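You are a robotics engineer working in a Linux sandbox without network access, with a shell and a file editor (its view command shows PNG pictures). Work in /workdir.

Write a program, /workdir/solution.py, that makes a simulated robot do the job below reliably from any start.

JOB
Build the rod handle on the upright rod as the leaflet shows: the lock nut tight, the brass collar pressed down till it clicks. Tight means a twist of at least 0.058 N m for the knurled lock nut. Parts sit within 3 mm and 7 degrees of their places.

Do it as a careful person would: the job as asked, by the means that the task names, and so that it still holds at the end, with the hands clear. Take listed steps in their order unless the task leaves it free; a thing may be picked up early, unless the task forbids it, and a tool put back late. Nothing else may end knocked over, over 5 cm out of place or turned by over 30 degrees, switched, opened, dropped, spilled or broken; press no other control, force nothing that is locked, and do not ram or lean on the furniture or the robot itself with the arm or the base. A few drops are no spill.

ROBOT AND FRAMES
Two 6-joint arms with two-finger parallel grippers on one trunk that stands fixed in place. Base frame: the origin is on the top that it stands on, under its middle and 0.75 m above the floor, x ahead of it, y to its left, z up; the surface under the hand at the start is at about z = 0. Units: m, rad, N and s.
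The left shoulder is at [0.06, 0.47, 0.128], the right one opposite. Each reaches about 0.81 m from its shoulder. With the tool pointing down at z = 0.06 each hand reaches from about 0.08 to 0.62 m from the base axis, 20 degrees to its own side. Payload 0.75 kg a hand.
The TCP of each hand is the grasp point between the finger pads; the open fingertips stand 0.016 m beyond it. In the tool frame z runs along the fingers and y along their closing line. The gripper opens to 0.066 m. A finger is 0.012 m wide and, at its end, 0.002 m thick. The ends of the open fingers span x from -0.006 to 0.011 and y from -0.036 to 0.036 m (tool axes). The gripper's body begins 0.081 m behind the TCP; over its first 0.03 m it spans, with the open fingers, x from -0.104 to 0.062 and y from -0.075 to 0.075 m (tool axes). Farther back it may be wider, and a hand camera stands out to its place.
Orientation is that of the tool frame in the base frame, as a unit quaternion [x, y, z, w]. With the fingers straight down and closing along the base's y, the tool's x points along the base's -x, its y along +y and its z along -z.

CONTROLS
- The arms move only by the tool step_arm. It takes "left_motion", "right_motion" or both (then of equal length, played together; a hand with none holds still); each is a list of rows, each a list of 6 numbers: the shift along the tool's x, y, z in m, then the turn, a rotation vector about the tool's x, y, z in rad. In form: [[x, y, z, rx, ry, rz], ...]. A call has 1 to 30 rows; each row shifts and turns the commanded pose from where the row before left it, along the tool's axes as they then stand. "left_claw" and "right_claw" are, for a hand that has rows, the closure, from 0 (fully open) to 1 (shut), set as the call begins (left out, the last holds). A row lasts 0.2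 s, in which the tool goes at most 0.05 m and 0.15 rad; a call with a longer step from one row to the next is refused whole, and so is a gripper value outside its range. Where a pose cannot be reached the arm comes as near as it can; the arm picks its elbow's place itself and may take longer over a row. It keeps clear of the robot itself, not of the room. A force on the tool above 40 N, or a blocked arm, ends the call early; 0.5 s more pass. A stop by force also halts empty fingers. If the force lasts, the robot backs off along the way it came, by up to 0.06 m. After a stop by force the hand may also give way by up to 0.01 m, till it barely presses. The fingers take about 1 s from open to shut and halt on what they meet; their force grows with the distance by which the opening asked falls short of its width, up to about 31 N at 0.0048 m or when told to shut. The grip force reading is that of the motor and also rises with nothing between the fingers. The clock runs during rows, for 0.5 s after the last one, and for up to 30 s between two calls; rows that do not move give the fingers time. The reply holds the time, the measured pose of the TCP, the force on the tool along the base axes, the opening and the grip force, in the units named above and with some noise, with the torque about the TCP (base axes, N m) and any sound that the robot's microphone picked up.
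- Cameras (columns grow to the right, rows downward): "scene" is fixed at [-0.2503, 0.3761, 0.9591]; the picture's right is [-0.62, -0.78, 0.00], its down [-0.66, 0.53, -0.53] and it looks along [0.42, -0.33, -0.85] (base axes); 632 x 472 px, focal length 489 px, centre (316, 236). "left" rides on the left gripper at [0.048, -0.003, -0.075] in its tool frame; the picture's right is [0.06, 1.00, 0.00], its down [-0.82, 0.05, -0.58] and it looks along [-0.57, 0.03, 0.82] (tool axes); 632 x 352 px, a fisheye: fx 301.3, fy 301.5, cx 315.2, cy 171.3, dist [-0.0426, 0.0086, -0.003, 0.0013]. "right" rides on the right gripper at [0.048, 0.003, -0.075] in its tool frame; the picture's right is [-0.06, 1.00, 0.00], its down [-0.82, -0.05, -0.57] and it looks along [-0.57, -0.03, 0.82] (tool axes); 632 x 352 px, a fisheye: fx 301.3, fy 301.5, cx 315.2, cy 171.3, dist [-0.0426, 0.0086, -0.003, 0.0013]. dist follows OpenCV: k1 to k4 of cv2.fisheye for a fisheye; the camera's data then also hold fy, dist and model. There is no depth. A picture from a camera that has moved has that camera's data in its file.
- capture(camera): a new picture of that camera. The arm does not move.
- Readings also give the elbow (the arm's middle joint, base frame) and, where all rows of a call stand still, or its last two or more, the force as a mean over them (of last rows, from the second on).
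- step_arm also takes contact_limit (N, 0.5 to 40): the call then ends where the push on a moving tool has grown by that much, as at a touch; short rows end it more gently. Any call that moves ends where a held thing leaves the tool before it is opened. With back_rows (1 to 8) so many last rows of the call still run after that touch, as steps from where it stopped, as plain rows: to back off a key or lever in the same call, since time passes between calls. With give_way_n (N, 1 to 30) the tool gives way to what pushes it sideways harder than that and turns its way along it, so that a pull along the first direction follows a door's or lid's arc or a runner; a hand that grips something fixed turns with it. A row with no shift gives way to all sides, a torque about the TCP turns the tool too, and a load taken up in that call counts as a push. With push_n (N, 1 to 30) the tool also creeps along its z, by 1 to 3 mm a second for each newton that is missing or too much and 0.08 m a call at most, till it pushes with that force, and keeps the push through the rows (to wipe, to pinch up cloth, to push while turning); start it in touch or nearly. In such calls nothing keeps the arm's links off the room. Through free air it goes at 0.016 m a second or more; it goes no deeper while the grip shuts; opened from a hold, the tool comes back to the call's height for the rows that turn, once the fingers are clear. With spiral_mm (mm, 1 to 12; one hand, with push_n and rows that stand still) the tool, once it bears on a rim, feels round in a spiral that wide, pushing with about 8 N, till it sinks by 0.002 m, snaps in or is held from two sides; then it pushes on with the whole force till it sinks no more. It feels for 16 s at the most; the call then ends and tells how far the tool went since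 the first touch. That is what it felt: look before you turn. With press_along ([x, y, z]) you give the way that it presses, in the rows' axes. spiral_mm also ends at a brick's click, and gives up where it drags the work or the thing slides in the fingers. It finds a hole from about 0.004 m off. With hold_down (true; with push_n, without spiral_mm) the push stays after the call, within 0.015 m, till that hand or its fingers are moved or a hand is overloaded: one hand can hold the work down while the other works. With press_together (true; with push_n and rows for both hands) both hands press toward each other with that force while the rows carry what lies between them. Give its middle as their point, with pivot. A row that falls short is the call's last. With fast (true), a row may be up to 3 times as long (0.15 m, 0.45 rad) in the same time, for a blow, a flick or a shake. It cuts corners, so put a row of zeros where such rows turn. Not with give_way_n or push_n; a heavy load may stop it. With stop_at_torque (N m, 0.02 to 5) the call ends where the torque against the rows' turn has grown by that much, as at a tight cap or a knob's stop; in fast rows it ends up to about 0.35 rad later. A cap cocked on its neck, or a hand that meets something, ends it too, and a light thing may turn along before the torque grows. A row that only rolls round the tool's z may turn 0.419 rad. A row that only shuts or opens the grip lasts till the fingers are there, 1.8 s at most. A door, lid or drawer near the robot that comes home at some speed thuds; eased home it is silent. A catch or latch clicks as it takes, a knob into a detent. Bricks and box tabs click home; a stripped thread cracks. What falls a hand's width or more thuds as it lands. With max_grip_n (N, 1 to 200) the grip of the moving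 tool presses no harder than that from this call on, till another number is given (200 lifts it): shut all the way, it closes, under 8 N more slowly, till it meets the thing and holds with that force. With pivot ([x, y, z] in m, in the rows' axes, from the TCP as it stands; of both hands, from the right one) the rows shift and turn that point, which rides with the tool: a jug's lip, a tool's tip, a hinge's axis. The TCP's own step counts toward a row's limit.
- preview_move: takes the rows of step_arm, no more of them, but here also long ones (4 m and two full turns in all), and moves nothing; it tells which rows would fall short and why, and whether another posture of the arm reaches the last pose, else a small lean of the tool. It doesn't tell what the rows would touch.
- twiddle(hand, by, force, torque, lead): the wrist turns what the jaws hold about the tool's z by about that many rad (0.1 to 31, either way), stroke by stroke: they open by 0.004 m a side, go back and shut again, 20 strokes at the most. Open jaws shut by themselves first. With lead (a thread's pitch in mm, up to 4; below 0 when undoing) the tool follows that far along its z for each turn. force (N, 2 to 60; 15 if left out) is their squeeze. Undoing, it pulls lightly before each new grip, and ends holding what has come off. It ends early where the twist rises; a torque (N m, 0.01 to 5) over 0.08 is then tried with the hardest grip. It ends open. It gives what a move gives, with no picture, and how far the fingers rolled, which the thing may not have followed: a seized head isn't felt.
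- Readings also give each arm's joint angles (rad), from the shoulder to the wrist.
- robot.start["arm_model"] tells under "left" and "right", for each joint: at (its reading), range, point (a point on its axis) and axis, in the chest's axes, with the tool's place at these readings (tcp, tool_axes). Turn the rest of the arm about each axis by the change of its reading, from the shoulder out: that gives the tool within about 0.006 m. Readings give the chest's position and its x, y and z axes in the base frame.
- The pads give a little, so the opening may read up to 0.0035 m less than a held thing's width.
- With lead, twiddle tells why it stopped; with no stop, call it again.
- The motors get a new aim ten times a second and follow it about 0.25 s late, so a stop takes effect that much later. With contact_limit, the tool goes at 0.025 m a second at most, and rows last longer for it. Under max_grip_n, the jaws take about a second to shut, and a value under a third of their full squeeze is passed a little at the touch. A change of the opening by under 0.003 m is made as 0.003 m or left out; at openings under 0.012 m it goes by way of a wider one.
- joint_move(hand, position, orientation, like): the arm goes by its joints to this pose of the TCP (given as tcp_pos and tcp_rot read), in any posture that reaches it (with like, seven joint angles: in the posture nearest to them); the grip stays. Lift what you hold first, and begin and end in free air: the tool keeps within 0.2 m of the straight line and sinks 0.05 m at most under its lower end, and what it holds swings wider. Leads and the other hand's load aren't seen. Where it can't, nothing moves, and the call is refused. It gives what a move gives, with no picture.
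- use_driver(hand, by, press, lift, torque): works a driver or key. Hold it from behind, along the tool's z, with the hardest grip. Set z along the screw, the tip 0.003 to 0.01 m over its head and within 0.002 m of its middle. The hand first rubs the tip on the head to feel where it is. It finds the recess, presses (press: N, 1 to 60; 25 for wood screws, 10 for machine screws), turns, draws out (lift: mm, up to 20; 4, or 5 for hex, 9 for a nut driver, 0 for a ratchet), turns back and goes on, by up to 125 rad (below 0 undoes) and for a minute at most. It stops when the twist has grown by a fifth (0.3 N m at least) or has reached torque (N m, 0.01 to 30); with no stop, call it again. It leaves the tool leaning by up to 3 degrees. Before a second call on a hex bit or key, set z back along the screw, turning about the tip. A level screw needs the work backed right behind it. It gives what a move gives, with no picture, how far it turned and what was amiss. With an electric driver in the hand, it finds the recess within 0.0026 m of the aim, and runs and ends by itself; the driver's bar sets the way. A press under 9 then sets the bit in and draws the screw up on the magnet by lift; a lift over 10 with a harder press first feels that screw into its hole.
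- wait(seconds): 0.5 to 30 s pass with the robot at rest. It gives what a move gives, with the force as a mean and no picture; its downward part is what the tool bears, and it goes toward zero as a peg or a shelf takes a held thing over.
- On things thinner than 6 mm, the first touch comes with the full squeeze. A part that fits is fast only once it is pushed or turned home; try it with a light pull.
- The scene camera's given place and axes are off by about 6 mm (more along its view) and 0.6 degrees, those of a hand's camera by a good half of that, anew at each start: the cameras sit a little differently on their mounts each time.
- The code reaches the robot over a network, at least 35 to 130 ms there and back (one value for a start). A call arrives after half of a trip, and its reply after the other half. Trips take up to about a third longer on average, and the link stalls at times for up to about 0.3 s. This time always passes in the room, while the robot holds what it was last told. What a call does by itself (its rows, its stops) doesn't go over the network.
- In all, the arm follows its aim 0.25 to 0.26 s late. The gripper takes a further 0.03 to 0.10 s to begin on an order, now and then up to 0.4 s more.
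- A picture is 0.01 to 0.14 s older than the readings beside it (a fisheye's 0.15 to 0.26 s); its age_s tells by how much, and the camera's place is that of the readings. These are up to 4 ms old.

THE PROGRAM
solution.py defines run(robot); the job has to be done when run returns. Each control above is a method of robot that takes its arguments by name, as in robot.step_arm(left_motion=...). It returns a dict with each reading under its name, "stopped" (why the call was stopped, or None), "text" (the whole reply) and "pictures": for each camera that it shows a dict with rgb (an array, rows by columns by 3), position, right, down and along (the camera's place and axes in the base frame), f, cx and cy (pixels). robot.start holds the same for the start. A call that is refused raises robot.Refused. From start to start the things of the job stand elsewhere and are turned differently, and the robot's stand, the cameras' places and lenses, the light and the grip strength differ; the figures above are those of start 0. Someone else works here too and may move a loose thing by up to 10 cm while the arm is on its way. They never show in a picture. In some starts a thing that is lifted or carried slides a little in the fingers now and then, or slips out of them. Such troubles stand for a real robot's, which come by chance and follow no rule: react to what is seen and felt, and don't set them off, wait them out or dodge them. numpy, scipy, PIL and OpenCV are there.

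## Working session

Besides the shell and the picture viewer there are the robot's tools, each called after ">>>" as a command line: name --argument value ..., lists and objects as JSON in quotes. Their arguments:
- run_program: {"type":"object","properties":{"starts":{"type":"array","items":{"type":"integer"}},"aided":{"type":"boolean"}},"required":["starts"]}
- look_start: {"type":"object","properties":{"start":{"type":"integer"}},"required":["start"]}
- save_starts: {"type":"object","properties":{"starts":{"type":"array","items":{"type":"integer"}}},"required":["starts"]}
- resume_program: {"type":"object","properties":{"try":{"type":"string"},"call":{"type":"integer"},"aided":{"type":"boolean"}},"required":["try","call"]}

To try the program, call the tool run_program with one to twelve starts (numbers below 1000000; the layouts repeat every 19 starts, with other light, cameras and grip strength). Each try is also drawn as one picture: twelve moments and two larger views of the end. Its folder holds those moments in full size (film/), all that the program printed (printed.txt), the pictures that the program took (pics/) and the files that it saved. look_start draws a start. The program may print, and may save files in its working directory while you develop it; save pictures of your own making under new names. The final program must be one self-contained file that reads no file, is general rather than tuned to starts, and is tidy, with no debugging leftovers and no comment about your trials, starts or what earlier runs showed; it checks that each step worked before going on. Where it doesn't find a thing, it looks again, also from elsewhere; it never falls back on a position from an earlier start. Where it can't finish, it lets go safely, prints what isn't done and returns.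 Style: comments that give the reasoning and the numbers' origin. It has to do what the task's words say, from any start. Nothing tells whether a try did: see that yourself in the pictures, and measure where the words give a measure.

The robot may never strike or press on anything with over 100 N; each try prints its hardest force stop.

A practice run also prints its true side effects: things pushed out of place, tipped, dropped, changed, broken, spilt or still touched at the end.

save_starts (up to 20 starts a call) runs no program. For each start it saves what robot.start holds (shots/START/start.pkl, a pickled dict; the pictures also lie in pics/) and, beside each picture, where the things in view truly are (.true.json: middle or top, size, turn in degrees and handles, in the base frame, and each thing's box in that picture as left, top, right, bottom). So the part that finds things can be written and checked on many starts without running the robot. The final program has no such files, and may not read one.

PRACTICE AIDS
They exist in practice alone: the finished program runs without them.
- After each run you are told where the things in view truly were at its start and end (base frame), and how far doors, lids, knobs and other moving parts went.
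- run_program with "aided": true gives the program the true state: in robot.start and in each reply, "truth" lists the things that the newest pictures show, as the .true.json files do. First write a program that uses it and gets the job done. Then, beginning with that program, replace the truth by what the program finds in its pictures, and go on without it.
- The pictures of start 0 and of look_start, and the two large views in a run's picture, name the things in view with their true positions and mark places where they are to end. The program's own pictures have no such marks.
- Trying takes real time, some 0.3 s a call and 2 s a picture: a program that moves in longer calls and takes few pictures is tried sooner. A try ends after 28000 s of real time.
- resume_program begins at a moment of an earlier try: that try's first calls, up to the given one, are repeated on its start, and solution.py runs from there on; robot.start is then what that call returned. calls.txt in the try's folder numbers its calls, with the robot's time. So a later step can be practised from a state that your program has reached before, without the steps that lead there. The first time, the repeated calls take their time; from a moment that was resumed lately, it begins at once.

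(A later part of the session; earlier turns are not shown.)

```bash
cd /workdir && python3 - <<'E'
import json,pickle
for s in range(19):
    print('---',s)
    t=json.load(open(f'shots/{s}/pics/000_scene.true.json'))
    for o in t['things']:
        print('  ',o['name'],o['centre'],o['size'],'yaw',o['yaw'],'tilt',o['tilt'],o['foot_top_z'],{k:v for k,v in o.items() if k not in('name','centre','size','yaw','tilt','foot_top_z','box')} or '')
E
```

```text
--- 0
   rubber butt ring [0.204, 0.209, 0.016] [0.032, 0.03, 0.012] yaw -93.0 tilt 0 [0.01, 0.022] 
   pale cork ring [0.196, 0.264, 0.016] [0.03, 0.029, 0.013] yaw -17.0 tilt 0 [0.01, 0.023] 
   pale cork ring [0.265, 0.243, 0.016] [0.03, 0.029, 0.013] yaw -12.0 tilt 0 [0.01, 0.023] 
   dark cork ring [0.077, 0.219, 0.016] [0.03, 0.029, 0.013] yaw 7.0 tilt 0 [0.01, 0.023] 
   pale cork ring [0.308, -0.031, 0.014] [0.03, 0.029, 0.013] yaw -124.0 tilt 39 [-0.004, 0.032] 
   dark cork ring [0.023, 0.284, 0.006] [0.03, 0.029, 0.013] yaw 138.0 tilt 0 [0.0, 0.013] 
   reel seat [0.334, -0.203, 0.021] [0.027, 0.026, 0.066] yaw -90.0 tilt 74 [0.0, 0.043] 
   sliding hood [0.116, -0.209, 0.017] [0.027, 0.027, 0.014] yaw 39.0 tilt 0 [0.01, 0.024] 
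   dark cork ring [0.281, 0.124, 0.016] [0.03, 0.029, 0.013] yaw 39.0 tilt 0 [0.01, 0.023] 
   pale cork ring [0.019, 0.198, 0.006] [0.03, 0.029, 0.013] yaw -40.0 tilt 0 [0.0, 0.013] 
   cork nose cone [0.311, -0.093, 0.016] [0.03, 0.029, 0.02] yaw 156.0 tilt 34 [-0.003, 0.035] 
   knurled lock nut [0.057, -0.151, 0.012] [0.028, 0.028, 0.011] yaw 176.0 tilt 34 [0.0, 0.025] 
   brass collar [0.035, -0.202, 0.005] [0.018, 0.017, 0.009] yaw 33.0 tilt 0 [0.0, 0.009] 
   rod stand [0.183, 0.0, 0.125] [0.14, 0.11, 0.229] yaw -90.0 tilt 0 [0.01, 0.239] 
   rod work board [0.183, 0.0, 0.008] [0.58, 0.24, 0.015] yaw -90.0 tilt 0 [0.0, 0.015] 
   leaflet [0.461, -0.266, 0.133] [0.42, 0.193, 0.265] yaw -86.0 tilt 0 [0.0, 0.265] 
--- 1
   rubber butt ring [0.101, 0.233, 0.016] [0.032, 0.03, 0.012] yaw -26.0 tilt 0 [0.01, 0.022] 
   pale cork ring [0.055, 0.12, 0.013] [0.03, 0.029, 0.013] yaw 31.0 tilt 30 [-0.003, 0.029] 
   pale cork ring [0.342, 0.314, 0.006] [0.03, 0.029, 0.013] yaw -86.0 tilt 0 [0.0, 0.013] 
   dark cork ring [0.207, 0.247, 0.016] [0.03, 0.029, 0.013] yaw -88.0 tilt 0 [0.01, 0.023] 
   pale cork ring [0.209, -0.156, 0.016] [0.03, 0.029, 0.013] yaw -63.0 tilt 0 [0.01, 0.023] 
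   dark cork ring [0.021, 0.205, 0.006] [0.03, 0.029, 0.013] yaw 45.0 tilt 0 [0.0, 0.013] 
   reel seat [0.225, -0.251, 0.043] [0.027, 0.026, 0.066] yaw 108.0 tilt 0 [0.01, 0.076] 
   sliding hood [0.169, -0.244, 0.017] [0.027, 0.027, 0.014] yaw -2.0 tilt 0 [0.01, 0.024] 
   dark cork ring [0.272, 0.07, 0.016] [0.03, 0.029, 0.013] yaw -110.0 tilt 0 [0.01, 0.023] 
   pale cork ring [0.085, 0.326, 0.006] [0.03, 0.029, 0.013] yaw 10.0 tilt 0 [0.0, 0.013] 
   cork nose cone [0.31, -0.056, 0.017] [0.03, 0.029, 0.02] yaw 29.0 tilt 39 [-0.003, 0.037] 
   knurled lock nut [0.065, -0.232, 0.016] [0.028, 0.028, 0.011] yaw 106.0 tilt 0 [0.01, 0.021] 
   brass collar [0.12, -0.252, 0.015] [0.018, 0.017, 0.009] yaw -118.0 tilt 0 [0.01, 0.019] 
   rod stand [0.183, 0.0, 0.125] [0.14, 0.11, 0.229] yaw -90.0 tilt 0 [0.01, 0.239] 
   rod work board [0.183, 0.0, 0.008] [0.58, 0.24, 0.015] yaw -90.0 tilt 0 [0.0, 0.015] 
   leaflet [0.471, -0.282, 0.133] [0.42, 0.193, 0.265] yaw -87.0 tilt 0 [0.0, 0.265] 
--- 2
   rubber butt ring [0.039, 0.327, 0.006] [0.032, 0.03, 0.012] yaw 87.0 tilt 0 [0.0, 0.012] 
   pale cork ring [0.109, 0.16, 0.016] [0.03, 0.029, 0.013] yaw -84.0 tilt 0 [0.01, 0.023] 
   pale cork ring [0.316, 0.246, 0.012] [0.03, 0.029, 0.013] yaw 43.0 tilt 22 [-0.002, 0.025] 
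   dark cork ring [0.201, -0.116, 0.016] [0.03, 0.029, 0.013] yaw 32.0 tilt 0 [0.01, 0.023] 
   pale cork ring [0.275, 0.089, 0.016] [0.03, 0.029, 0.013] yaw -50.0 tilt 0 [0.01, 0.023] 
   dark cork ring [0.179, 0.154, 0.016] [0.03, 0.029, 0.013] yaw -23.0 tilt 0 [0.01, 0.023] 
   reel seat [0.281, -0.006, 0.043] [0.027, 0.026, 0.066] yaw 151.0 tilt 0 [0.01, 0.076] 
   sliding hood [0.103, -0.275, 0.017] [0.027, 0.027, 0.014] yaw -11.0 tilt 0 [0.01, 0.024] 
   dark cork ring [0.334, 0.156, 0.006] [0.03, 0.029, 0.013] yaw -47.0 tilt 0 [0.0, 0.013] 
   pale cork ring [0.031, 0.226, 0.006] [0.03, 0.029, 0.013] yaw 161.0 tilt 0 [0.0, 0.013] 
   cork nose cone [0.274, -0.14, 0.02] [0.03, 0.029, 0.02] yaw 144.0 tilt 0 [0.01, 0.03] 
   knurled lock nut [0.141, -0.202, 0.016] [0.028, 0.028, 0.011] yaw 14.0 tilt 0 [0.01, 0.021] 
   brass collar [0.186, -0.226, 0.015] [0.018, 0.017, 0.009] yaw -95.0 tilt 0 [0.01, 0.019] 
   rod stand [0.183, 0.0, 0.125] [0.14, 0.11, 0.229] yaw -90.0 tilt 0 [0.01, 0.239] 
   rod work board [0.183, 0.0, 0.008] [0.58, 0.24, 0.015] yaw -90.0 tilt 0 [0.0, 0.015] 
   leaflet [0.483, -0.265, 0.133] [0.42, 0.193, 0.265] yaw -85.0 tilt 0 [0.0, 0.265] 
--- 3
   rubber butt ring [0.137, 0.237, 0.016] [0.032, 0.03, 0.012] yaw -94.0 tilt 0 [0.01, 0.022] 
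   pale cork ring [0.027, -0.16, 0.006] [0.03, 0.029, 0.013] yaw 101.0 tilt 0 [0.0, 0.013] 
   pale cork ring [0.312, 0.183, 0.012] [0.03, 0.029, 0.013] yaw 17.0 tilt 28 [-0.002, 0.027] 
   dark cork ring [0.085, 0.204, 0.016] [0.03, 0.029, 0.013] yaw -156.0 tilt 0 [0.01, 0.023] 
   pale cork ring [0.333, 0.124, 0.006] [0.03, 0.029, 0.013] yaw -177.0 tilt 0 [0.0, 0.013] 
   dark cork ring [0.116, 0.134, 0.016] [0.03, 0.029, 0.013] yaw 0.0 tilt 0 [0.01, 0.023] 
   reel seat [0.253, -0.112, 0.043] [0.027, 0.026, 0.066] yaw -143.0 tilt 0 [0.01, 0.076] 
   sliding hood [0.205, -0.267, 0.017] [0.027, 0.027, 0.014] yaw 57.0 tilt 0 [0.01, 0.024] 
   dark cork ring [0.281, 0.008, 0.016] [0.03, 0.029, 0.013] yaw 148.0 tilt 0 [0.01, 0.023] 
   pale cork ring [0.033, 0.326, 0.006] [0.03, 0.029, 0.013] yaw 41.0 tilt 0 [0.0, 0.013] 
   cork nose cone [0.277, -0.183, 0.02] [0.03, 0.029, 0.02] yaw 100.0 tilt 0 [0.01, 0.03] 
   knurled lock nut [0.139, -0.193, 0.016] [0.028, 0.028, 0.011] yaw 79.0 tilt 0 [0.01, 0.021] 
   brass collar [0.022, -0.233, 0.005] [0.018, 0.017, 0.009] yaw 103.0 tilt 0 [0.0, 0.009] 
   leaflet [0.483, -0.293, 0.133] [0.42, 0.193, 0.265] yaw -80.0 tilt 0 [0.0, 0.265] 
   paint box [0.449, -0.69, 0.008] [0.165, 0.134, 0.016] yaw -175.0 tilt 0 [0.0, 0.016] 
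   art brush [0.644, -0.682, 0.126] [0.225, 0.009, 0.01] yaw 108.0 tilt 84 [0.014, 0.239] 
--- 4
   rubber butt ring [0.098, 0.135, 0.016] [0.032, 0.03, 0.012] yaw -134.0 tilt 0 [0.01, 0.022] 
   pale cork ring [0.076, 0.033, 0.016] [0.03, 0.029, 0.013] yaw -172.0 tilt 0 [0.01, 0.023] 
   pale cork ring [0.223, 0.139, 0.016] [0.03, 0.029, 0.013] yaw 20.0 tilt 0 [0.01, 0.023] 
   dark cork ring [0.163, 0.095, 0.016] [0.03, 0.029, 0.013] yaw -90.0 tilt 0 [0.01, 0.023] 
   pale cork ring [0.308, 0.165, 0.014] [0.03, 0.029, 0.013] yaw -119.0 tilt 41 [-0.004, 0.032] 
   dark cork ring [0.019, 0.133, 0.006] [0.03, 0.029, 0.013] yaw 2.0 tilt 0 [0.0, 0.013] 
   reel seat [0.289, -0.178, 0.043] [0.027, 0.026, 0.066] yaw 136.0 tilt 0 [0.01, 0.076] 
   sliding hood [0.179, -0.367, 0.017] [0.027, 0.027, 0.014] yaw -34.0 tilt 0 [0.01, 0.024] 
   dark cork ring [0.258, 0.063, 0.016] [0.03, 0.029, 0.013] yaw 6.0 tilt 0 [0.01, 0.023] 
   pale cork ring [0.205, 0.029, 0.016] [0.03, 0.029, 0.013] yaw -171.0 tilt 0 [0.01, 0.023] 
   cork nose cone [0.234, -0.206, 0.02] [0.03, 0.029, 0.02] yaw 8.0 tilt 0 [0.01, 0.03] 
   knurled lock nut [0.14, -0.245, 0.016] [0.028, 0.028, 0.011] yaw -115.0 tilt 0 [0.01, 0.021] 
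   brass collar [0.148, 0.014, 0.015] [0.018, 0.017, 0.009] yaw 71.0 tilt 0 [0.01, 0.019] 
   rod stand [0.183, -0.1, 0.125] [0.14, 0.11, 0.229] yaw -90.0 tilt 0 [0.01, 0.239] 
   rod work board [0.183, -0.1, 0.008] [0.58, 0.24, 0.015] yaw -90.0 tilt 0 [0.0, 0.015] 
   leaflet [0.43, -0.349, 0.133] [0.42, 0.193, 0.265] yaw -89.0 tilt 0 [0.0, 0.265] 
--- 5
   rubber butt ring [0.189, 0.22, 0.016] [0.032, 0.03, 0.012] yaw -126.0 tilt 0 [0.01, 0.022] 
   pale cork ring [0.119, 0.092, 0.016] [0.03, 0.029, 0.013] yaw -108.0 tilt 0 [0.01, 0.023] 
   pale cork ring [0.342, 0.103, 0.006] [0.03, 0.029, 0.013] yaw -121.0 tilt 0 [0.0, 0.013] 
   dark cork ring [0.087, 0.276, 0.006] [0.03, 0.029, 0.013] yaw -19.0 tilt 0 [0.0, 0.013] 
   pale cork ring [0.31, 0.254, 0.006] [0.03, 0.029, 0.013] yaw -153.0 tilt 0 [0.0, 0.013] 
   dark cork ring [0.034, 0.167, 0.006] [0.03, 0.029, 0.013] yaw -135.0 tilt 0 [0.0, 0.013] 
   reel seat [0.297, -0.194, 0.043] [0.027, 0.026, 0.066] yaw 83.0 tilt 0 [0.01, 0.076] 
   sliding hood [0.053, -0.235, 0.013] [0.027, 0.027, 0.014] yaw -54.0 tilt 29 [-0.003, 0.028] 
   dark cork ring [0.247, 0.078, 0.016] [0.03, 0.029, 0.013] yaw -12.0 tilt 0 [0.01, 0.023] 
   pale cork ring [0.144, 0.15, 0.016] [0.03, 0.029, 0.013] yaw -17.0 tilt 0 [0.01, 0.023] 
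   cork nose cone [0.225, -0.151, 0.02] [0.03, 0.029, 0.02] yaw 162.0 tilt 0 [0.01, 0.03] 
   knurled lock nut [0.168, -0.238, 0.016] [0.028, 0.028, 0.011] yaw 150.0 tilt 0 [0.01, 0.021] 
   brass collar [0.1, -0.323, 0.015] [0.018, 0.017, 0.009] yaw -133.0 tilt 0 [0.01, 0.019] 
   rod stand [0.183, -0.05, 0.125] [0.14, 0.11, 0.229] yaw -90.0 tilt 0 [0.01, 0.239] 
   rod work board [0.183, -0.05, 0.008] [0.58, 0.24, 0.015] yaw -90.0 tilt 0 [0.0, 0.015] 
   leaflet [0.511, -0.306, 0.133] [0.42, 0.193, 0.265] yaw -97.0 tilt 0 [0.0, 0.265] 
--- 6
   rubber butt ring [0.109, 0.178, 0.016] [0.032, 0.03, 0.012] yaw -52.0 tilt 0 [0.01, 0.022] 
   pale cork ring [0.021, 0.174, 0.006] [0.03, 0.029, 0.013] yaw 57.0 tilt 0 [0.0, 0.013] 
   pale cork ring [0.253, 0.264, 0.016] [0.03, 0.029, 0.013] yaw 38.0 tilt 0 [0.01, 0.023] 
   dark cork ring [0.093, 0.278, 0.016] [0.03, 0.029, 0.013] yaw -60.0 tilt 0 [0.01, 0.023] 
   pale cork ring [0.31, 0.082, 0.013] [0.03, 0.029, 0.013] yaw 30.0 tilt 32 [-0.003, 0.029] 
   dark cork ring [0.021, 0.24, 0.006] [0.03, 0.029, 0.013] yaw -147.0 tilt 0 [0.0, 0.013] 
   reel seat [0.321, 0.017, 0.033] [0.027, 0.026, 0.066] yaw 113.0 tilt 0 [0.0, 0.066] 
   sliding hood [0.177, -0.174, 0.017] [0.027, 0.027, 0.014] yaw 76.0 tilt 0 [0.01, 0.024] 
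   dark cork ring [0.264, 0.185, 0.016] [0.03, 0.029, 0.013] yaw 59.0 tilt 0 [0.01, 0.023] 
   pale cork ring [0.026, 0.319, 0.006] [0.03, 0.029, 0.013] yaw 157.0 tilt 0 [0.0, 0.013] 
   cork nose cone [0.312, -0.235, 0.016] [0.03, 0.029, 0.02] yaw 148.0 tilt 32 [-0.003, 0.035] 
   knurled lock nut [0.189, -0.268, 0.016] [0.028, 0.028, 0.011] yaw 52.0 tilt 0 [0.01, 0.021] 
   brass collar [0.091, -0.255, 0.015] [0.018, 0.017, 0.009] yaw 27.0 tilt 0 [0.01, 0.019] 
   leaflet [0.503, -0.24, 0.133] [0.42, 0.193, 0.265] yaw -79.0 tilt 0 [0.0, 0.265] 
   paint box [0.449, -0.69, 0.008] [0.165, 0.134, 0.016] yaw -175.0 tilt 0 [0.0, 0.016] 
   art brush [0.634, -0.688, 0.126] [0.225, 0.009, 0.01] yaw 140.0 tilt 87 [0.014, 0.239] 
--- 7
   rubber butt ring [0.141, 0.211, 0.016] [0.032, 0.03, 0.012] yaw 97.0 tilt 0 [0.01, 0.022] 
   pale cork ring [0.091, 0.327, 0.006] [0.03, 0.029, 0.013] yaw -147.0 tilt 0 [0.0, 0.013] 
   pale cork ring [0.244, 0.142, 0.016] [0.03, 0.029, 0.013] yaw 98.0 tilt 0 [0.01, 0.023] 
   dark cork ring [0.026, 0.279, 0.006] [0.03, 0.029, 0.013] yaw -100.0 tilt 0 [0.0, 0.013] 
   pale cork ring [0.272, 0.07, 0.016] [0.03, 0.029, 0.013] yaw -65.0 tilt 0 [0.01, 0.023] 
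   dark cork ring [0.085, 0.203, 0.016] [0.03, 0.029, 0.013] yaw -107.0 tilt 0 [0.01, 0.023] 
   reel seat [0.298, -0.258, 0.043] [0.027, 0.026, 0.066] yaw -118.0 tilt 0 [0.01, 0.076] 
   sliding hood [0.077, -0.164, 0.017] [0.027, 0.027, 0.014] yaw 22.0 tilt 0 [0.01, 0.024] 
   dark cork ring [0.308, 0.21, 0.014] [0.03, 0.029, 0.013] yaw 81.0 tilt 36 [-0.001, 0.029] 
   pale cork ring [0.028, 0.156, 0.006] [0.03, 0.029, 0.013] yaw 101.0 tilt 0 [0.0, 0.013] 
   cork nose cone [0.274, -0.071, 0.02] [0.03, 0.029, 0.02] yaw 112.0 tilt 0 [0.01, 0.03] 
   knurled lock nut [0.083, -0.252, 0.016] [0.028, 0.028, 0.011] yaw 1.0 tilt 0 [0.01, 0.021] 
   brass collar [0.028, -0.123, 0.005] [0.018, 0.017, 0.009] yaw 56.0 tilt 0 [0.0, 0.009] 
   rod stand [0.183, 0.0, 0.125] [0.14, 0.11, 0.229] yaw -90.0 tilt 0 [0.01, 0.239] 
   rod work board [0.183, 0.0, 0.008] [0.58, 0.24, 0.015] yaw -90.0 tilt 0 [0.0, 0.015] 
   leaflet [0.495, -0.265, 0.133] [0.42, 0.193, 0.265] yaw -75.0 tilt 0 [0.0, 0.265] 
--- 8
   rubber butt ring [0.097, 0.261, 0.016] [0.032, 0.03, 0.012] yaw -179.0 tilt 0 [0.01, 0.022] 
   pale cork ring [0.122, 0.113, 0.016] [0.03, 0.029, 0.013] yaw -114.0 tilt 0 [0.01, 0.023] 
   pale cork ring [0.28, 0.172, 0.016] [0.03, 0.029, 0.013] yaw 178.0 tilt 0 [0.01, 0.023] 
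   dark cork ring [0.021, 0.255, 0.006] [0.03, 0.029, 0.013] yaw 154.0 tilt 0 [0.0, 0.013] 
   pale cork ring [0.332, 0.137, 0.006] [0.03, 0.029, 0.013] yaw -76.0 tilt 0 [0.0, 0.013] 
   dark cork ring [0.018, 0.323, 0.006] [0.03, 0.029, 0.013] yaw 121.0 tilt 0 [0.0, 0.013] 
   reel seat [0.209, -0.185, 0.043] [0.027, 0.026, 0.066] yaw 88.0 tilt 0 [0.01, 0.076] 
   sliding hood [0.032, 0.164, 0.007] [0.027, 0.027, 0.014] yaw 36.0 tilt 0 [0.0, 0.014] 
   dark cork ring [0.293, 0.065, 0.016] [0.03, 0.029, 0.013] yaw 94.0 tilt 0 [0.01, 0.023] 
   pale cork ring [0.107, 0.173, 0.016] [0.03, 0.029, 0.013] yaw -92.0 tilt 0 [0.01, 0.023] 
   cork nose cone [0.251, -0.263, 0.02] [0.03, 0.029, 0.02] yaw -126.0 tilt 0 [0.01, 0.03] 
   knurled lock nut [0.127, -0.187, 0.016] [0.028, 0.028, 0.011] yaw 94.0 tilt 0 [0.01, 0.021] 
   brass collar [0.182, -0.121, 0.015] [0.018, 0.017, 0.009] yaw -165.0 tilt 0 [0.01, 0.019] 
   rod stand [0.183, 0.0, 0.125] [0.14, 0.11, 0.229] yaw -90.0 tilt 0 [0.01, 0.239] 
   rod work board [0.183, 0.0, 0.008] [0.58, 0.24, 0.015] yaw -90.0 tilt 0 [0.0, 0.015] 
   leaflet [0.508, -0.252, 0.133] [0.42, 0.193, 0.265] yaw -100.0 tilt 0 [0.0, 0.265] 
--- 9
   rubber butt ring [0.208, 0.194, 0.016] [0.032, 0.03, 0.012] yaw -106.0 tilt 0 [0.01, 0.022] 
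   pale cork ring [0.151, 0.155, 0.016] [0.03, 0.029, 0.013] yaw -173.0 tilt 0 [0.01, 0.023] 
   pale cork ring [0.277, 0.255, 0.016] [0.03, 0.029, 0.013] yaw -11.0 tilt 0 [0.01, 0.023] 
   dark cork ring [0.034, 0.162, 0.006] [0.03, 0.029, 0.013] yaw 71.0 tilt 0 [0.0, 0.013] 
   pale cork ring [0.335, 0.115, 0.006] [0.03, 0.029, 0.013] yaw 176.0 tilt 0 [0.0, 0.013] 
   dark cork ring [0.088, 0.233, 0.016] [0.03, 0.029, 0.013] yaw -105.0 tilt 0 [0.01, 0.023] 
   reel seat [0.285, -0.074, 0.043] [0.027, 0.026, 0.066] yaw 75.0 tilt 0 [0.01, 0.076] 
   sliding hood [0.205, -0.253, 0.017] [0.027, 0.027, 0.014] yaw 115.0 tilt 0 [0.01, 0.024] 
   dark cork ring [0.279, 0.077, 0.016] [0.03, 0.029, 0.013] yaw 3.0 tilt 0 [0.01, 0.023] 
   pale cork ring [0.03, 0.324, 0.006] [0.03, 0.029, 0.013] yaw 59.0 tilt 0 [0.0, 0.013] 
   cork nose cone [0.275, -0.208, 0.02] [0.03, 0.029, 0.02] yaw 70.0 tilt 0 [0.01, 0.03] 
   knurled lock nut [0.097, -0.215, 0.016] [0.028, 0.028, 0.011] yaw -88.0 tilt 0 [0.01, 0.021] 
   brass collar [0.205, -0.144, 0.015] [0.018, 0.017, 0.009] yaw -143.0 tilt 0 [0.01, 0.019] 
   leaflet [0.478, -0.275, 0.133] [0.42, 0.193, 0.265] yaw -94.0 tilt 0 [0.0, 0.265] 
   paint box [0.449, -0.69, 0.008] [0.165, 0.134, 0.016] yaw -175.0 tilt 0 [0.0, 0.016] 
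   art brush [0.644, -0.682, 0.126] [0.225, 0.009, 0.01] yaw 108.0 tilt 84 [0.014, 0.239] 
--- 10
   rubber butt ring [0.114, 0.018, 0.016] [0.032, 0.03, 0.012] yaw 159.0 tilt 0 [0.01, 0.022] 
   pale cork ring [0.145, 0.085, 0.016] [0.03, 0.029, 0.013] yaw 129.0 tilt 0 [0.01, 0.023] 
   pale cork ring [0.289, 0.219, 0.006] [0.03, 0.029, 0.013] yaw -57.0 tilt 0 [0.0, 0.013] 
   dark cork ring [0.08, 0.11, 0.016] [0.03, 0.029, 0.013] yaw -11.0 tilt 0 [0.01, 0.023] 
   pale cork ring [0.316, 0.166, 0.012] [0.03, 0.029, 0.013] yaw 65.0 tilt 22 [-0.002, 0.025] 
   dark cork ring [0.168, 0.137, 0.016] [0.03, 0.029, 0.013] yaw 103.0 tilt 0 [0.01, 0.023] 
   reel seat [0.366, -0.28, 0.012] [0.027, 0.026, 0.066] yaw 86.0 tilt 94 [-0.009, 0.032] 
   sliding hood [0.178, -0.258, 0.017] [0.027, 0.027, 0.014] yaw 48.0 tilt 0 [0.01, 0.024] 
   dark cork ring [0.293, 0.111, 0.016] [0.03, 0.029, 0.013] yaw 37.0 tilt 0 [0.01, 0.023] 
   pale cork ring [0.021, 0.125, 0.006] [0.03, 0.029, 0.013] yaw 165.0 tilt 0 [0.0, 0.013] 
   cork nose cone [0.228, -0.305, 0.02] [0.03, 0.029, 0.02] yaw -90.0 tilt 0 [0.01, 0.03] 
   knurled lock nut [0.018, -0.163, 0.006] [0.028, 0.028, 0.011] yaw 94.0 tilt 0 [0.0, 0.011] 
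   brass collar [0.088, -0.22, 0.015] [0.018, 0.017, 0.009] yaw -109.0 tilt 0 [0.01, 0.019] 
   steel parts dish [0.629, 0.5, 0.021] [0.15, 0.146, 0.042] yaw 90.0 tilt 0 [0.0, 0.042] 
   leaflet [0.519, -0.356, 0.133] [0.42, 0.193, 0.265] yaw -101.0 tilt 0 [0.0, 0.265] 
   rod stand [0.183, -0.1, 0.125] [0.14, 0.11, 0.229] yaw -90.0 tilt 0 [0.01, 0.239] 
--- 11
   rubber butt ring [0.199, 0.245, 0.016] [0.032, 0.03, 0.012] yaw -173.0 tilt 0 [0.01, 0.022] 
   pale cork ring [0.123, 0.168, 0.016] [0.03, 0.029, 0.013] yaw 163.0 tilt 0 [0.01, 0.023] 
   pale cork ring [0.299, 0.225, 0.016] [0.03, 0.029, 0.013] yaw -135.0 tilt 0 [0.01, 0.023] 
   dark cork ring [0.029, 0.115, 0.006] [0.03, 0.029, 0.013] yaw -170.0 tilt 0 [0.0, 0.013] 
   pale cork ring [0.279, -0.065, 0.016] [0.03, 0.029, 0.013] yaw 159.0 tilt 0 [0.01, 0.023] 
   dark cork ring [0.026, 0.235, 0.006] [0.03, 0.029, 0.013] yaw -108.0 tilt 0 [0.0, 0.013] 
   reel seat [0.275, -0.176, 0.043] [0.027, 0.026, 0.066] yaw -172.0 tilt 0 [0.01, 0.076] 
   sliding hood [0.021, -0.12, 0.007] [0.027, 0.027, 0.014] yaw 2.0 tilt 0 [0.0, 0.014] 
   dark cork ring [0.294, 0.131, 0.016] [0.03, 0.029, 0.013] yaw 44.0 tilt 0 [0.01, 0.023] 
   pale cork ring [0.019, 0.316, 0.006] [0.03, 0.029, 0.013] yaw 76.0 tilt 0 [0.0, 0.013] 
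   cork nose cone [0.227, -0.135, 0.02] [0.03, 0.029, 0.02] yaw -173.0 tilt 0 [0.01, 0.03] 
   knurled lock nut [0.144, -0.262, 0.016] [0.028, 0.028, 0.011] yaw -113.0 tilt 0 [0.01, 0.021] 
   brass collar [0.203, -0.097, 0.015] [0.018, 0.017, 0.009] yaw -165.0 tilt 0 [0.01, 0.019] 
   leaflet [0.499, -0.263, 0.133] [0.42, 0.193, 0.265] yaw -92.0 tilt 0 [0.0, 0.265] 
   paint box [0.449, -0.69, 0.008] [0.165, 0.134, 0.016] yaw -175.0 tilt 0 [0.0, 0.016] 
   art brush [0.644, -0.682, 0.126] [0.225, 0.009, 0.01] yaw 108.0 tilt 84 [0.014, 0.239] 
--- 12
   rubber butt ring [0.148, 0.217, 0.016] [0.032, 0.03, 0.012] yaw -75.0 tilt 0 [0.01, 0.022] 
   pale cork ring [0.029, 0.103, 0.006] [0.03, 0.029, 0.013] yaw 129.0 tilt 0 [0.0, 0.013] 
   pale cork ring [0.271, 0.182, 0.016] [0.03, 0.029, 0.013] yaw 84.0 tilt 0 [0.01, 0.023] 
   dark cork ring [0.098, 0.332, 0.016] [0.03, 0.029, 0.013] yaw -33.0 tilt 0 [0.01, 0.023] 
   pale cork ring [0.33, 0.359, 0.006] [0.03, 0.029, 0.013] yaw 158.0 tilt 0 [0.0, 0.013] 
   dark cork ring [0.018, 0.324, 0.006] [0.03, 0.029, 0.013] yaw -150.0 tilt 0 [0.0, 0.013] 
   reel seat [0.368, -0.016, 0.012] [0.027, 0.026, 0.066] yaw 69.0 tilt 94 [-0.007, 0.031] 
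   sliding hood [0.018, -0.128, 0.007] [0.027, 0.027, 0.014] yaw 89.0 tilt 0 [0.0, 0.014] 
   dark cork ring [0.31, 0.272, 0.013] [0.03, 0.029, 0.013] yaw -163.0 tilt 32 [-0.002, 0.028] 
   pale cork ring [0.141, 0.27, 0.016] [0.03, 0.029, 0.013] yaw -23.0 tilt 0 [0.01, 0.023] 
   cork nose cone [0.311, 0.089, 0.017] [0.03, 0.029, 0.02] yaw -162.0 tilt 37 [-0.002, 0.036] 
   knurled lock nut [0.157, -0.113, 0.016] [0.028, 0.028, 0.011] yaw 17.0 tilt 0 [0.01, 0.021] 
   brass collar [0.143, -0.211, 0.015] [0.018, 0.017, 0.009] yaw -112.0 tilt 0 [0.01, 0.019] 
   paint box [0.449, -0.64, 0.008] [0.165, 0.134, 0.016] yaw -175.0 tilt 0 [0.0, 0.016] 
   art brush [0.634, -0.638, 0.126] [0.225, 0.009, 0.01] yaw 140.0 tilt 87 [0.014, 0.239] 
   art brush [0.644, -0.632, 0.126] [0.225, 0.009, 0.01] yaw 108.0 tilt 84 [0.014, 0.239] 
--- 13
   rubber butt ring [0.124, 0.181, 0.016] [0.032, 0.03, 0.012] yaw 150.0 tilt 0 [0.01, 0.022] 
   pale cork ring [0.023, 0.081, 0.006] [0.03, 0.029, 0.013] yaw -106.0 tilt 0 [0.0, 0.013] 
   pale cork ring [0.281, -0.061, 0.016] [0.03, 0.029, 0.013] yaw -33.0 tilt 0 [0.01, 0.023] 
   dark cork ring [0.163, 0.095, 0.016] [0.03, 0.029, 0.013] yaw -90.0 tilt 0 [0.01, 0.023] 
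   pale cork ring [0.214, 0.061, 0.016] [0.03, 0.029, 0.013] yaw -100.0 tilt 0 [0.01, 0.023] 
   dark cork ring [0.109, 0.095, 0.016] [0.03, 0.029, 0.013] yaw 164.0 tilt 0 [0.01, 0.023] 
   reel seat [0.253, -0.208, 0.043] [0.027, 0.026, 0.066] yaw -99.0 tilt 0 [0.01, 0.076] 
   sliding hood [0.185, -0.223, 0.017] [0.027, 0.027, 0.014] yaw -63.0 tilt 0 [0.01, 0.024] 
   dark cork ring [0.3, 0.167, 0.016] [0.03, 0.029, 0.013] yaw 106.0 tilt 0 [0.01, 0.023] 
   pale cork ring [0.029, 0.19, 0.006] [0.03, 0.029, 0.013] yaw -65.0 tilt 0 [0.0, 0.013] 
   cork nose cone [0.316, -0.119, 0.015] [0.03, 0.029, 0.02] yaw 95.0 tilt 24 [0.0, 0.031] 
   knurled lock nut [0.126, 0.035, 0.016] [0.028, 0.028, 0.011] yaw -145.0 tilt 0 [0.01, 0.021] 
   brass collar [0.144, -0.28, 0.015] [0.018, 0.017, 0.009] yaw -84.0 tilt 0 [0.01, 0.019] 
   leaflet [0.457, -0.338, 0.133] [0.42, 0.193, 0.265] yaw -93.0 tilt 0 [0.0, 0.265] 
   rod stand [0.183, -0.1, 0.125] [0.14, 0.11, 0.229] yaw -90.0 tilt 0 [0.01, 0.239] 
   rod work board [0.183, -0.1, 0.008] [0.58, 0.24, 0.015] yaw -90.0 tilt 0 [0.0, 0.015] 
--- 14
   rubber butt ring [0.046, 0.275, 0.006] [0.032, 0.03, 0.012] yaw 14.0 tilt 0 [0.0, 0.012] 
   pale cork ring [0.043, 0.164, 0.006] [0.03, 0.029, 0.013] yaw -119.0 tilt 0 [0.0, 0.013] 
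   pale cork ring [0.316, 0.04, 0.012] [0.03, 0.029, 0.013] yaw -112.0 tilt 22 [-0.002, 0.025] 
   dark cork ring [0.163, 0.145, 0.016] [0.03, 0.029, 0.013] yaw -90.0 tilt 0 [0.01, 0.023] 
   pale cork ring [0.264, 0.132, 0.016] [0.03, 0.029, 0.013] yaw 108.0 tilt 0 [0.01, 0.023] 
   dark cork ring [0.095, 0.183, 0.016] [0.03, 0.029, 0.013] yaw 79.0 tilt 0 [0.01, 0.023] 
   reel seat [0.27, -0.26, 0.043] [0.027, 0.026, 0.066] yaw -83.0 tilt 0 [0.01, 0.076] 
   sliding hood [0.205, -0.247, 0.017] [0.027, 0.027, 0.014] yaw 33.0 tilt 0 [0.01, 0.024] 
   dark cork ring [0.25, -0.164, 0.016] [0.03, 0.029, 0.013] yaw -88.0 tilt 0 [0.01, 0.023] 
   pale cork ring [0.079, 0.102, 0.016] [0.03, 0.029, 0.013] yaw 98.0 tilt 0 [0.01, 0.023] 
   cork nose cone [0.32, -0.272, 0.015] [0.03, 0.029, 0.02] yaw 169.0 tilt 21 [-0.002, 0.031] 
   knurled lock nut [0.026, -0.251, 0.006] [0.028, 0.028, 0.011] yaw 72.0 tilt 0 [0.0, 0.011] 
   brass collar [0.08, -0.309, 0.015] [0.018, 0.017, 0.009] yaw -101.0 tilt 0 [0.01, 0.019] 
   leaflet [0.469, -0.285, 0.133] [0.42, 0.193, 0.265] yaw -95.0 tilt 0 [0.0, 0.265] 
   rod stand [0.183, -0.05, 0.125] [0.14, 0.11, 0.229] yaw -90.0 tilt 0 [0.01, 0.239] 
   rod work board [0.183, -0.05, 0.008] [0.58, 0.24, 0.015] yaw -90.0 tilt 0 [0.0, 0.015] 
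--- 15
   rubber butt ring [0.104, 0.21, 0.016] [0.032, 0.03, 0.012] yaw -120.0 tilt 0 [0.01, 0.022] 
   pale cork ring [0.041, 0.195, 0.006] [0.03, 0.029, 0.013] yaw -20.0 tilt 0 [0.0, 0.013] 
   pale cork ring [0.335, 0.061, 0.006] [0.03, 0.029, 0.013] yaw 113.0 tilt 0 [0.0, 0.013] 
   dark cork ring [0.185, 0.278, 0.016] [0.03, 0.029, 0.013] yaw 148.0 tilt 0 [0.01, 0.023] 
   pale cork ring [0.288, 0.288, 0.016] [0.03, 0.029, 0.013] yaw -128.0 tilt 0 [0.01, 0.023] 
   dark cork ring [0.026, 0.284, 0.006] [0.03, 0.029, 0.013] yaw -19.0 tilt 0 [0.0, 0.013] 
   reel seat [0.208, -0.256, 0.043] [0.027, 0.026, 0.066] yaw -162.0 tilt 0 [0.01, 0.076] 
   sliding hood [0.156, -0.262, 0.017] [0.027, 0.027, 0.014] yaw -150.0 tilt 0 [0.01, 0.024] 
   dark cork ring [0.283, 0.146, 0.016] [0.03, 0.029, 0.013] yaw -119.0 tilt 0 [0.01, 0.023] 
   pale cork ring [0.028, 0.134, 0.006] [0.03, 0.029, 0.013] yaw -41.0 tilt 0 [0.0, 0.013] 
   cork nose cone [0.281, -0.188, 0.02] [0.03, 0.029, 0.02] yaw 9.0 tilt 0 [0.01, 0.03] 
   knurled lock nut [0.055, -0.226, 0.012] [0.028, 0.028, 0.011] yaw 180.0 tilt 30 [0.0, 0.024] 
   brass collar [0.208, -0.161, 0.015] [0.018, 0.017, 0.009] yaw -128.0 tilt 0 [0.01, 0.019] 
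   rod stand [0.183, 0.0, 0.125] [0.14, 0.11, 0.229] yaw -90.0 tilt 0 [0.01, 0.239] 
   rod work board [0.183, 0.0, 0.008] [0.58, 0.24, 0.015] yaw -90.0 tilt 0 [0.0, 0.015] 
   leaflet [0.472, -0.233, 0.133] [0.42, 0.193, 0.265] yaw -82.0 tilt 0 [0.0, 0.265] 
--- 16
   rubber butt ring [0.03, -0.119, 0.006] [0.032, 0.03, 0.012] yaw -136.0 tilt 0 [0.0, 0.012] 
   pale cork ring [0.176, 0.012, 0.016] [0.03, 0.029, 0.013] yaw 153.0 tilt 0 [0.01, 0.023] 
   pale cork ring [0.309, 0.138, 0.014] [0.03, 0.029, 0.013] yaw 149.0 tilt 34 [-0.003, 0.03] 
   dark cork ring [0.208, 0.178, 0.016] [0.03, 0.029, 0.013] yaw 93.0 tilt 0 [0.01, 0.023] 
   pale cork ring [0.225, 0.058, 0.016] [0.03, 0.029, 0.013] yaw 170.0 tilt 0 [0.01, 0.023] 
   dark cork ring [0.112, 0.145, 0.016] [0.03, 0.029, 0.013] yaw 77.0 tilt 0 [0.01, 0.023] 
   reel seat [0.386, -0.119, 0.012] [0.027, 0.026, 0.066] yaw 118.0 tilt 94 [-0.003, 0.027] 
   sliding hood [0.165, -0.305, 0.017] [0.027, 0.027, 0.014] yaw 73.0 tilt 0 [0.01, 0.024] 
   dark cork ring [0.345, 0.001, 0.006] [0.03, 0.029, 0.013] yaw -21.0 tilt 0 [0.0, 0.013] 
   pale cork ring [0.082, 0.094, 0.016] [0.03, 0.029, 0.013] yaw -41.0 tilt 0 [0.01, 0.023] 
   cork nose cone [0.242, -0.252, 0.02] [0.03, 0.029, 0.02] yaw 11.0 tilt 0 [0.01, 0.03] 
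   knurled lock nut [0.118, -0.296, 0.016] [0.028, 0.028, 0.011] yaw 159.0 tilt 0 [0.01, 0.021] 
   brass collar [0.147, -0.353, 0.015] [0.018, 0.017, 0.009] yaw -4.0 tilt 0 [0.01, 0.019] 
   steel parts dish [0.629, 0.5, 0.021] [0.15, 0.146, 0.042] yaw 90.0 tilt 0 [0.0, 0.042] 
   leaflet [0.511, -0.354, 0.133] [0.42, 0.193, 0.265] yaw -87.0 tilt 0 [0.0, 0.265] 
   rod stand [0.183, -0.1, 0.125] [0.14, 0.11, 0.229] yaw -90.0 tilt 0 [0.01, 0.239] 
--- 17
   rubber butt ring [0.135, 0.107, 0.016] [0.032, 0.03, 0.012] yaw 116.0 tilt 0 [0.01, 0.022] 
   pale cork ring [0.088, 0.228, 0.006] [0.03, 0.029, 0.013] yaw -139.0 tilt 0 [0.0, 0.013] 
   pale cork ring [0.275, 0.023, 0.016] [0.03, 0.029, 0.013] yaw 116.0 tilt 0 [0.01, 0.023] 
   dark cork ring [0.189, 0.086, 0.016] [0.03, 0.029, 0.013] yaw -45.0 tilt 0 [0.01, 0.023] 
   pale cork ring [0.313, -0.143, 0.012] [0.03, 0.029, 0.013] yaw -109.0 tilt 26 [-0.002, 0.026] 
   dark cork ring [0.065, 0.109, 0.016] [0.03, 0.029, 0.013] yaw -142.0 tilt 0 [0.01, 0.023] 
   reel seat [0.258, -0.233, 0.043] [0.027, 0.026, 0.066] yaw -7.0 tilt 0 [0.01, 0.076] 
   sliding hood [0.08, -0.291, 0.017] [0.027, 0.027, 0.014] yaw -67.0 tilt 0 [0.01, 0.024] 
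   dark cork ring [0.272, 0.229, 0.006] [0.03, 0.029, 0.013] yaw -37.0 tilt 0 [0.0, 0.013] 
   pale cork ring [0.163, 0.16, 0.016] [0.03, 0.029, 0.013] yaw -90.0 tilt 0 [0.01, 0.023] 
   cork nose cone [0.328, -0.021, 0.01] [0.03, 0.029, 0.02] yaw -153.0 tilt 0 [0.0, 0.02] 
   knurled lock nut [0.191, -0.287, 0.016] [0.028, 0.028, 0.011] yaw 103.0 tilt 0 [0.01, 0.021] 
   rod stand [0.183, -0.1, 0.125] [0.14, 0.11, 0.229] yaw -90.0 tilt 0 [0.01, 0.239] 
   rod work board [0.183, -0.1, 0.008] [0.58, 0.24, 0.015] yaw -90.0 tilt 0 [0.0, 0.015] 
   leaflet [0.507, -0.374, 0.133] [0.42, 0.193, 0.265] yaw -97.0 tilt 0 [0.0, 0.265] 
--- 18
   rubber butt ring [0.018, 0.303, 0.006] [0.032, 0.03, 0.012] yaw -152.0 tilt 0 [0.0, 0.012] 
   pale cork ring [0.175, 0.241, 0.016] [0.03, 0.029, 0.013] yaw 91.0 tilt 0 [0.01, 0.023] 
   pale cork ring [0.243, 0.222, 0.016] [0.03, 0.029, 0.013] yaw -79.0 tilt 0 [0.01, 0.023] 
   dark cork ring [0.086, 0.164, 0.016] [0.03, 0.029, 0.013] yaw -143.0 tilt 0 [0.01, 0.023] 
   pale cork ring [0.345, 0.151, 0.006] [0.03, 0.029, 0.013] yaw 130.0 tilt 0 [0.0, 0.013] 
   dark cork ring [0.086, 0.3, 0.012] [0.03, 0.029, 0.013] yaw 82.0 tilt 26 [-0.001, 0.025] 
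   reel seat [0.302, -0.17, 0.043] [0.027, 0.026, 0.066] yaw -117.0 tilt 0 [0.01, 0.076] 
   sliding hood [0.031, -0.13, 0.007] [0.027, 0.027, 0.014] yaw 96.0 tilt 0 [0.0, 0.014] 
   dark cork ring [0.343, 0.005, 0.006] [0.03, 0.029, 0.013] yaw -169.0 tilt 0 [0.0, 0.013] 
   pale cork ring [0.025, 0.181, 0.006] [0.03, 0.029, 0.013] yaw -67.0 tilt 0 [0.0, 0.013] 
   cork nose cone [0.213, -0.226, 0.02] [0.03, 0.029, 0.02] yaw 87.0 tilt 0 [0.01, 0.03] 
   brass collar [0.135, -0.179, 0.015] [0.018, 0.017, 0.009] yaw -172.0 tilt 0 [0.01, 0.019] 
   leaflet [0.514, -0.269, 0.133] [0.42, 0.193, 0.265] yaw -81.0 tilt 0 [0.0, 0.265] 
   paint box [0.449, -0.69, 0.008] [0.165, 0.134, 0.016] yaw -175.0 tilt 0 [0.0, 0.016] 
   art brush [0.644, -0.682, 0.126] [0.225, 0.009, 0.01] yaw 108.0 tilt 84 [0.014, 0.239] 
   tall glass [0.651, -0.701, 0.075] [0.064, 0.062, 0.15] yaw 90.0 tilt 0 [0.0, 0.15] 
```

```bash
cd /workdir && python3 - <<'E'
import json,pickle
d=pickle.load(open('shots/0/start.pkl','rb'))
for k,v in d.items():
    if k=='pictures':
        for c,p in v.items(): print(c,{a:(b if a!='rgb' else b.shape) for a,b in p.items()})
    else: print(k,v)
E
```

```text
stopped None
text time: 0.0
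left_tcp_pos: [0.3408, 0.2432, 0.2329]
left_tcp_rot: [0.0, 1.0, 0.003, -0.003]
left_ft_force: [0.6, 0.6, 0.4]
left_ft_torque: [-0.02, -0.01, 0.02]
left_opening: 0.066
left_gripper_force: 0.0
left_joint angles: [0.681, 0.012, 0.0, 1.541, -0.002, 1.599, 0.679]
left_elbow: [0.109, 0.4299, 0.427]
right_tcp_pos: [0.2895, -0.0186, 0.2303]
right_tcp_rot: [-0.001, 1.0, -0.006, -0.002]
right_ft_force: [-1.7, -1.6, -1.3]
right_ft_torque: [0.0, 0.01, -0.02]
right_opening: 0.066
right_gripper_force: 0.0
right_joint angles: [1.101, 0.627, 0.0, 0.627, 0.0, 1.902, 1.098]
right_elbow: [0.1618, -0.27, 0.3361]
chest position: [0.0002, -0.0001, 0.1279]
chest axes: [[1.0, 0.0004, 0.0], [-0.0004, 1.0, 0.0], [0.0, 0.0, 1.0]]
time 0.0
left_tcp_pos [0.3408, 0.2432, 0.2329]
left_tcp_rot [0.0, 1.0, 0.003, -0.003]
left_ft_force [0.6, 0.6, 0.4]
left_ft_torque [-0.02, -0.01, 0.02]
left_opening 0.066
left_gripper_force 0.0
left_joint angles [0.681, 0.012, 0.0, 1.541, -0.002, 1.599, 0.679]
left_elbow [0.109, 0.4299, 0.427]
right_tcp_pos [0.2895, -0.0186, 0.2303]
right_tcp_rot [-0.001, 1.0, -0.006, -0.002]
right_ft_force [-1.7, -1.6, -1.3]
right_ft_torque [0.0, 0.01, -0.02]
right_opening 0.066
right_gripper_force 0.0
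right_joint angles [1.101, 0.627, 0.0, 0.627, 0.0, 1.902, 1.098]
right_elbow [0.1618, -0.27, 0.3361]
chest position [0.0002, -0.0001, 0.1279]
chest axes [[1.0, 0.0004, 0.0], [-0.0004, 1.0, 0.0], [0.0, 0.0, 1.0]]
scene {'position': array([-0.2503,  0.3761,  0.9591]), 'right': array([-0.6222, -0.7828,  0.    ]), 'down': array([-0.6616,  0.5259, -0.5345]), 'along': array([ 0.4184, -0.3326, -0.8452]), 'f': 488.8, 'cx': 316.0, 'cy': 236.0, 'age_s': 0.081, 'rgb': (472, 632, 3)}
right {'position': array([ 0.2422, -0.0144,  0.305 ]), 'right': array([ 0.0581,  0.9982, -0.0139]), 'down': array([ 0.8197, -0.0397,  0.5715]), 'along': array([ 0.57  , -0.0447, -0.8204]), 'f': 301.3, 'cx': 315.2, 'cy': 171.3, 'fy': 301.5, 'dist': array([-0.0426,  0.0086, -0.003 ,  0.0013]), 'model': 'fisheye', 'age_s': 0.193, 'rgb': (352, 632, 3)}
left {'position': array([0.2926, 0.2397, 0.3066]), 'right': array([-0.0591,  0.9982,  0.0071]), 'down': array([0.8199, 0.0445, 0.5707]), 'along': array([ 0.5694,  0.0395, -0.8212]), 'f': 301.3, 'cx': 315.2, 'cy': 171.3, 'fy': 301.5, 'dist': array([-0.0426,  0.0086, -0.003 ,  0.0013]), 'model': 'fisheye', 'age_s': 0.195, 'rgb': (352, 632, 3)}
arm_model {'left': {'at': [0.68068, 0.01204, 0.0, 1.54078, -0.00157, 1.59907, 0.67911], 'range': [[-3.05433, 3.05433], [-1.81514, 1.22173], [0.0, 0.0], [0.03491, 3.10669], [-3.05433, 3.05433], [-1.8326, 2.19911], [-3.05433, 3.05433]], 'point': [[0.06, 0.47, -0.048], [0.06, 0.47, 0.0], [0.06, 0.47, 0.0], [0.1091, 0.4303, 0.2993], [0.2645, 0.3044, 0.3029], [0.3422, 0.2415, 0.3047], [0.3415, 0.2423, 0.2]], 'axis': [[0.0, 0.0, -1.0], [0.6293, 0.7772, 0.0], [0.0, 0.0, 0.0], [0.6293, 0.7772, 0.0], [-0.777, 0.6292, -0.018], [0.6293, 0.7772, 0.0015], [0.0071, -0.0077, 0.9999]], 'slides': [False, False, False, False, False, False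, False], 'tcp': [0.3409, 0.243, 0.105], 'tool_axes': [[-1.0, 0.0006, 0.0063], [0.0007, 1.0, 0.0077], [-0.0063, 0.0077, -1.0]]}, 'right': {'at': [1.1006, 0.62675, 0.0, 0.62588, 0.0, 1.90311, 1.09781], 'range': [[-3.05433, 3.05433], [-1.81514, 1.22173], [0.0, 0.0], [0.03491, 3.10669], [-3.05433, 3.05433], [-1.8326, 2.19911], [-3.05433, 3.05433]], 'point': [[0.06, -0.47, -0.048], [0.06, -0.47, 0.0], [0.06, -0.47, 0.0], [0.1616, -0.2702, 0.2081], [0.2476, -0.1008, 0.2707], [0.2907, -0.0161, 0.3019], [0.29, -0.0174, 0.1972]], 'axis': [[0.0, 0.0, 1.0], [-0.8915, 0.4531, 0.0], [0.0, 0.0, 0.0], [-0.8915, 0.4531, 0.0], [0.4303, 0.8467, 0.3128], [-0.8915, 0.453, 0.0001], [-0.0065, -0.0125, -0.9999]], 'slides': [False, False, False, False, False, False, False], 'tcp': [0.2895, -0.0186, 0.1022], 'tool_axes': [[-1.0, -0.002, 0.0057], [-0.0021, 0.9999, -0.0125], [-0.0057, -0.0125, -0.9999]]}}
```

```bash
cd /workdir && mkdir -p v && python3 - <<'E'
import cv2,numpy as np
ims=[cv2.imread(f'shots/{s}/pics/000_scene.png') for s in range(19)]
cv2.imwrite('v/a.png',cv2.resize(ims[0],None,fx=2.5,fy=2.5,interpolation=cv2.INTER_CUBIC))
cv2.imwrite('v/b.png',np.vstack([np.hstack(ims[1+3*r:4+3*r]) for r in range(3)]))
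cv2.imwrite('v/c.png',np.vstack([np.hstack(ims[10+3*r:13+3*r]) for r in range(3)]))
E
```

```text
(no output)
```

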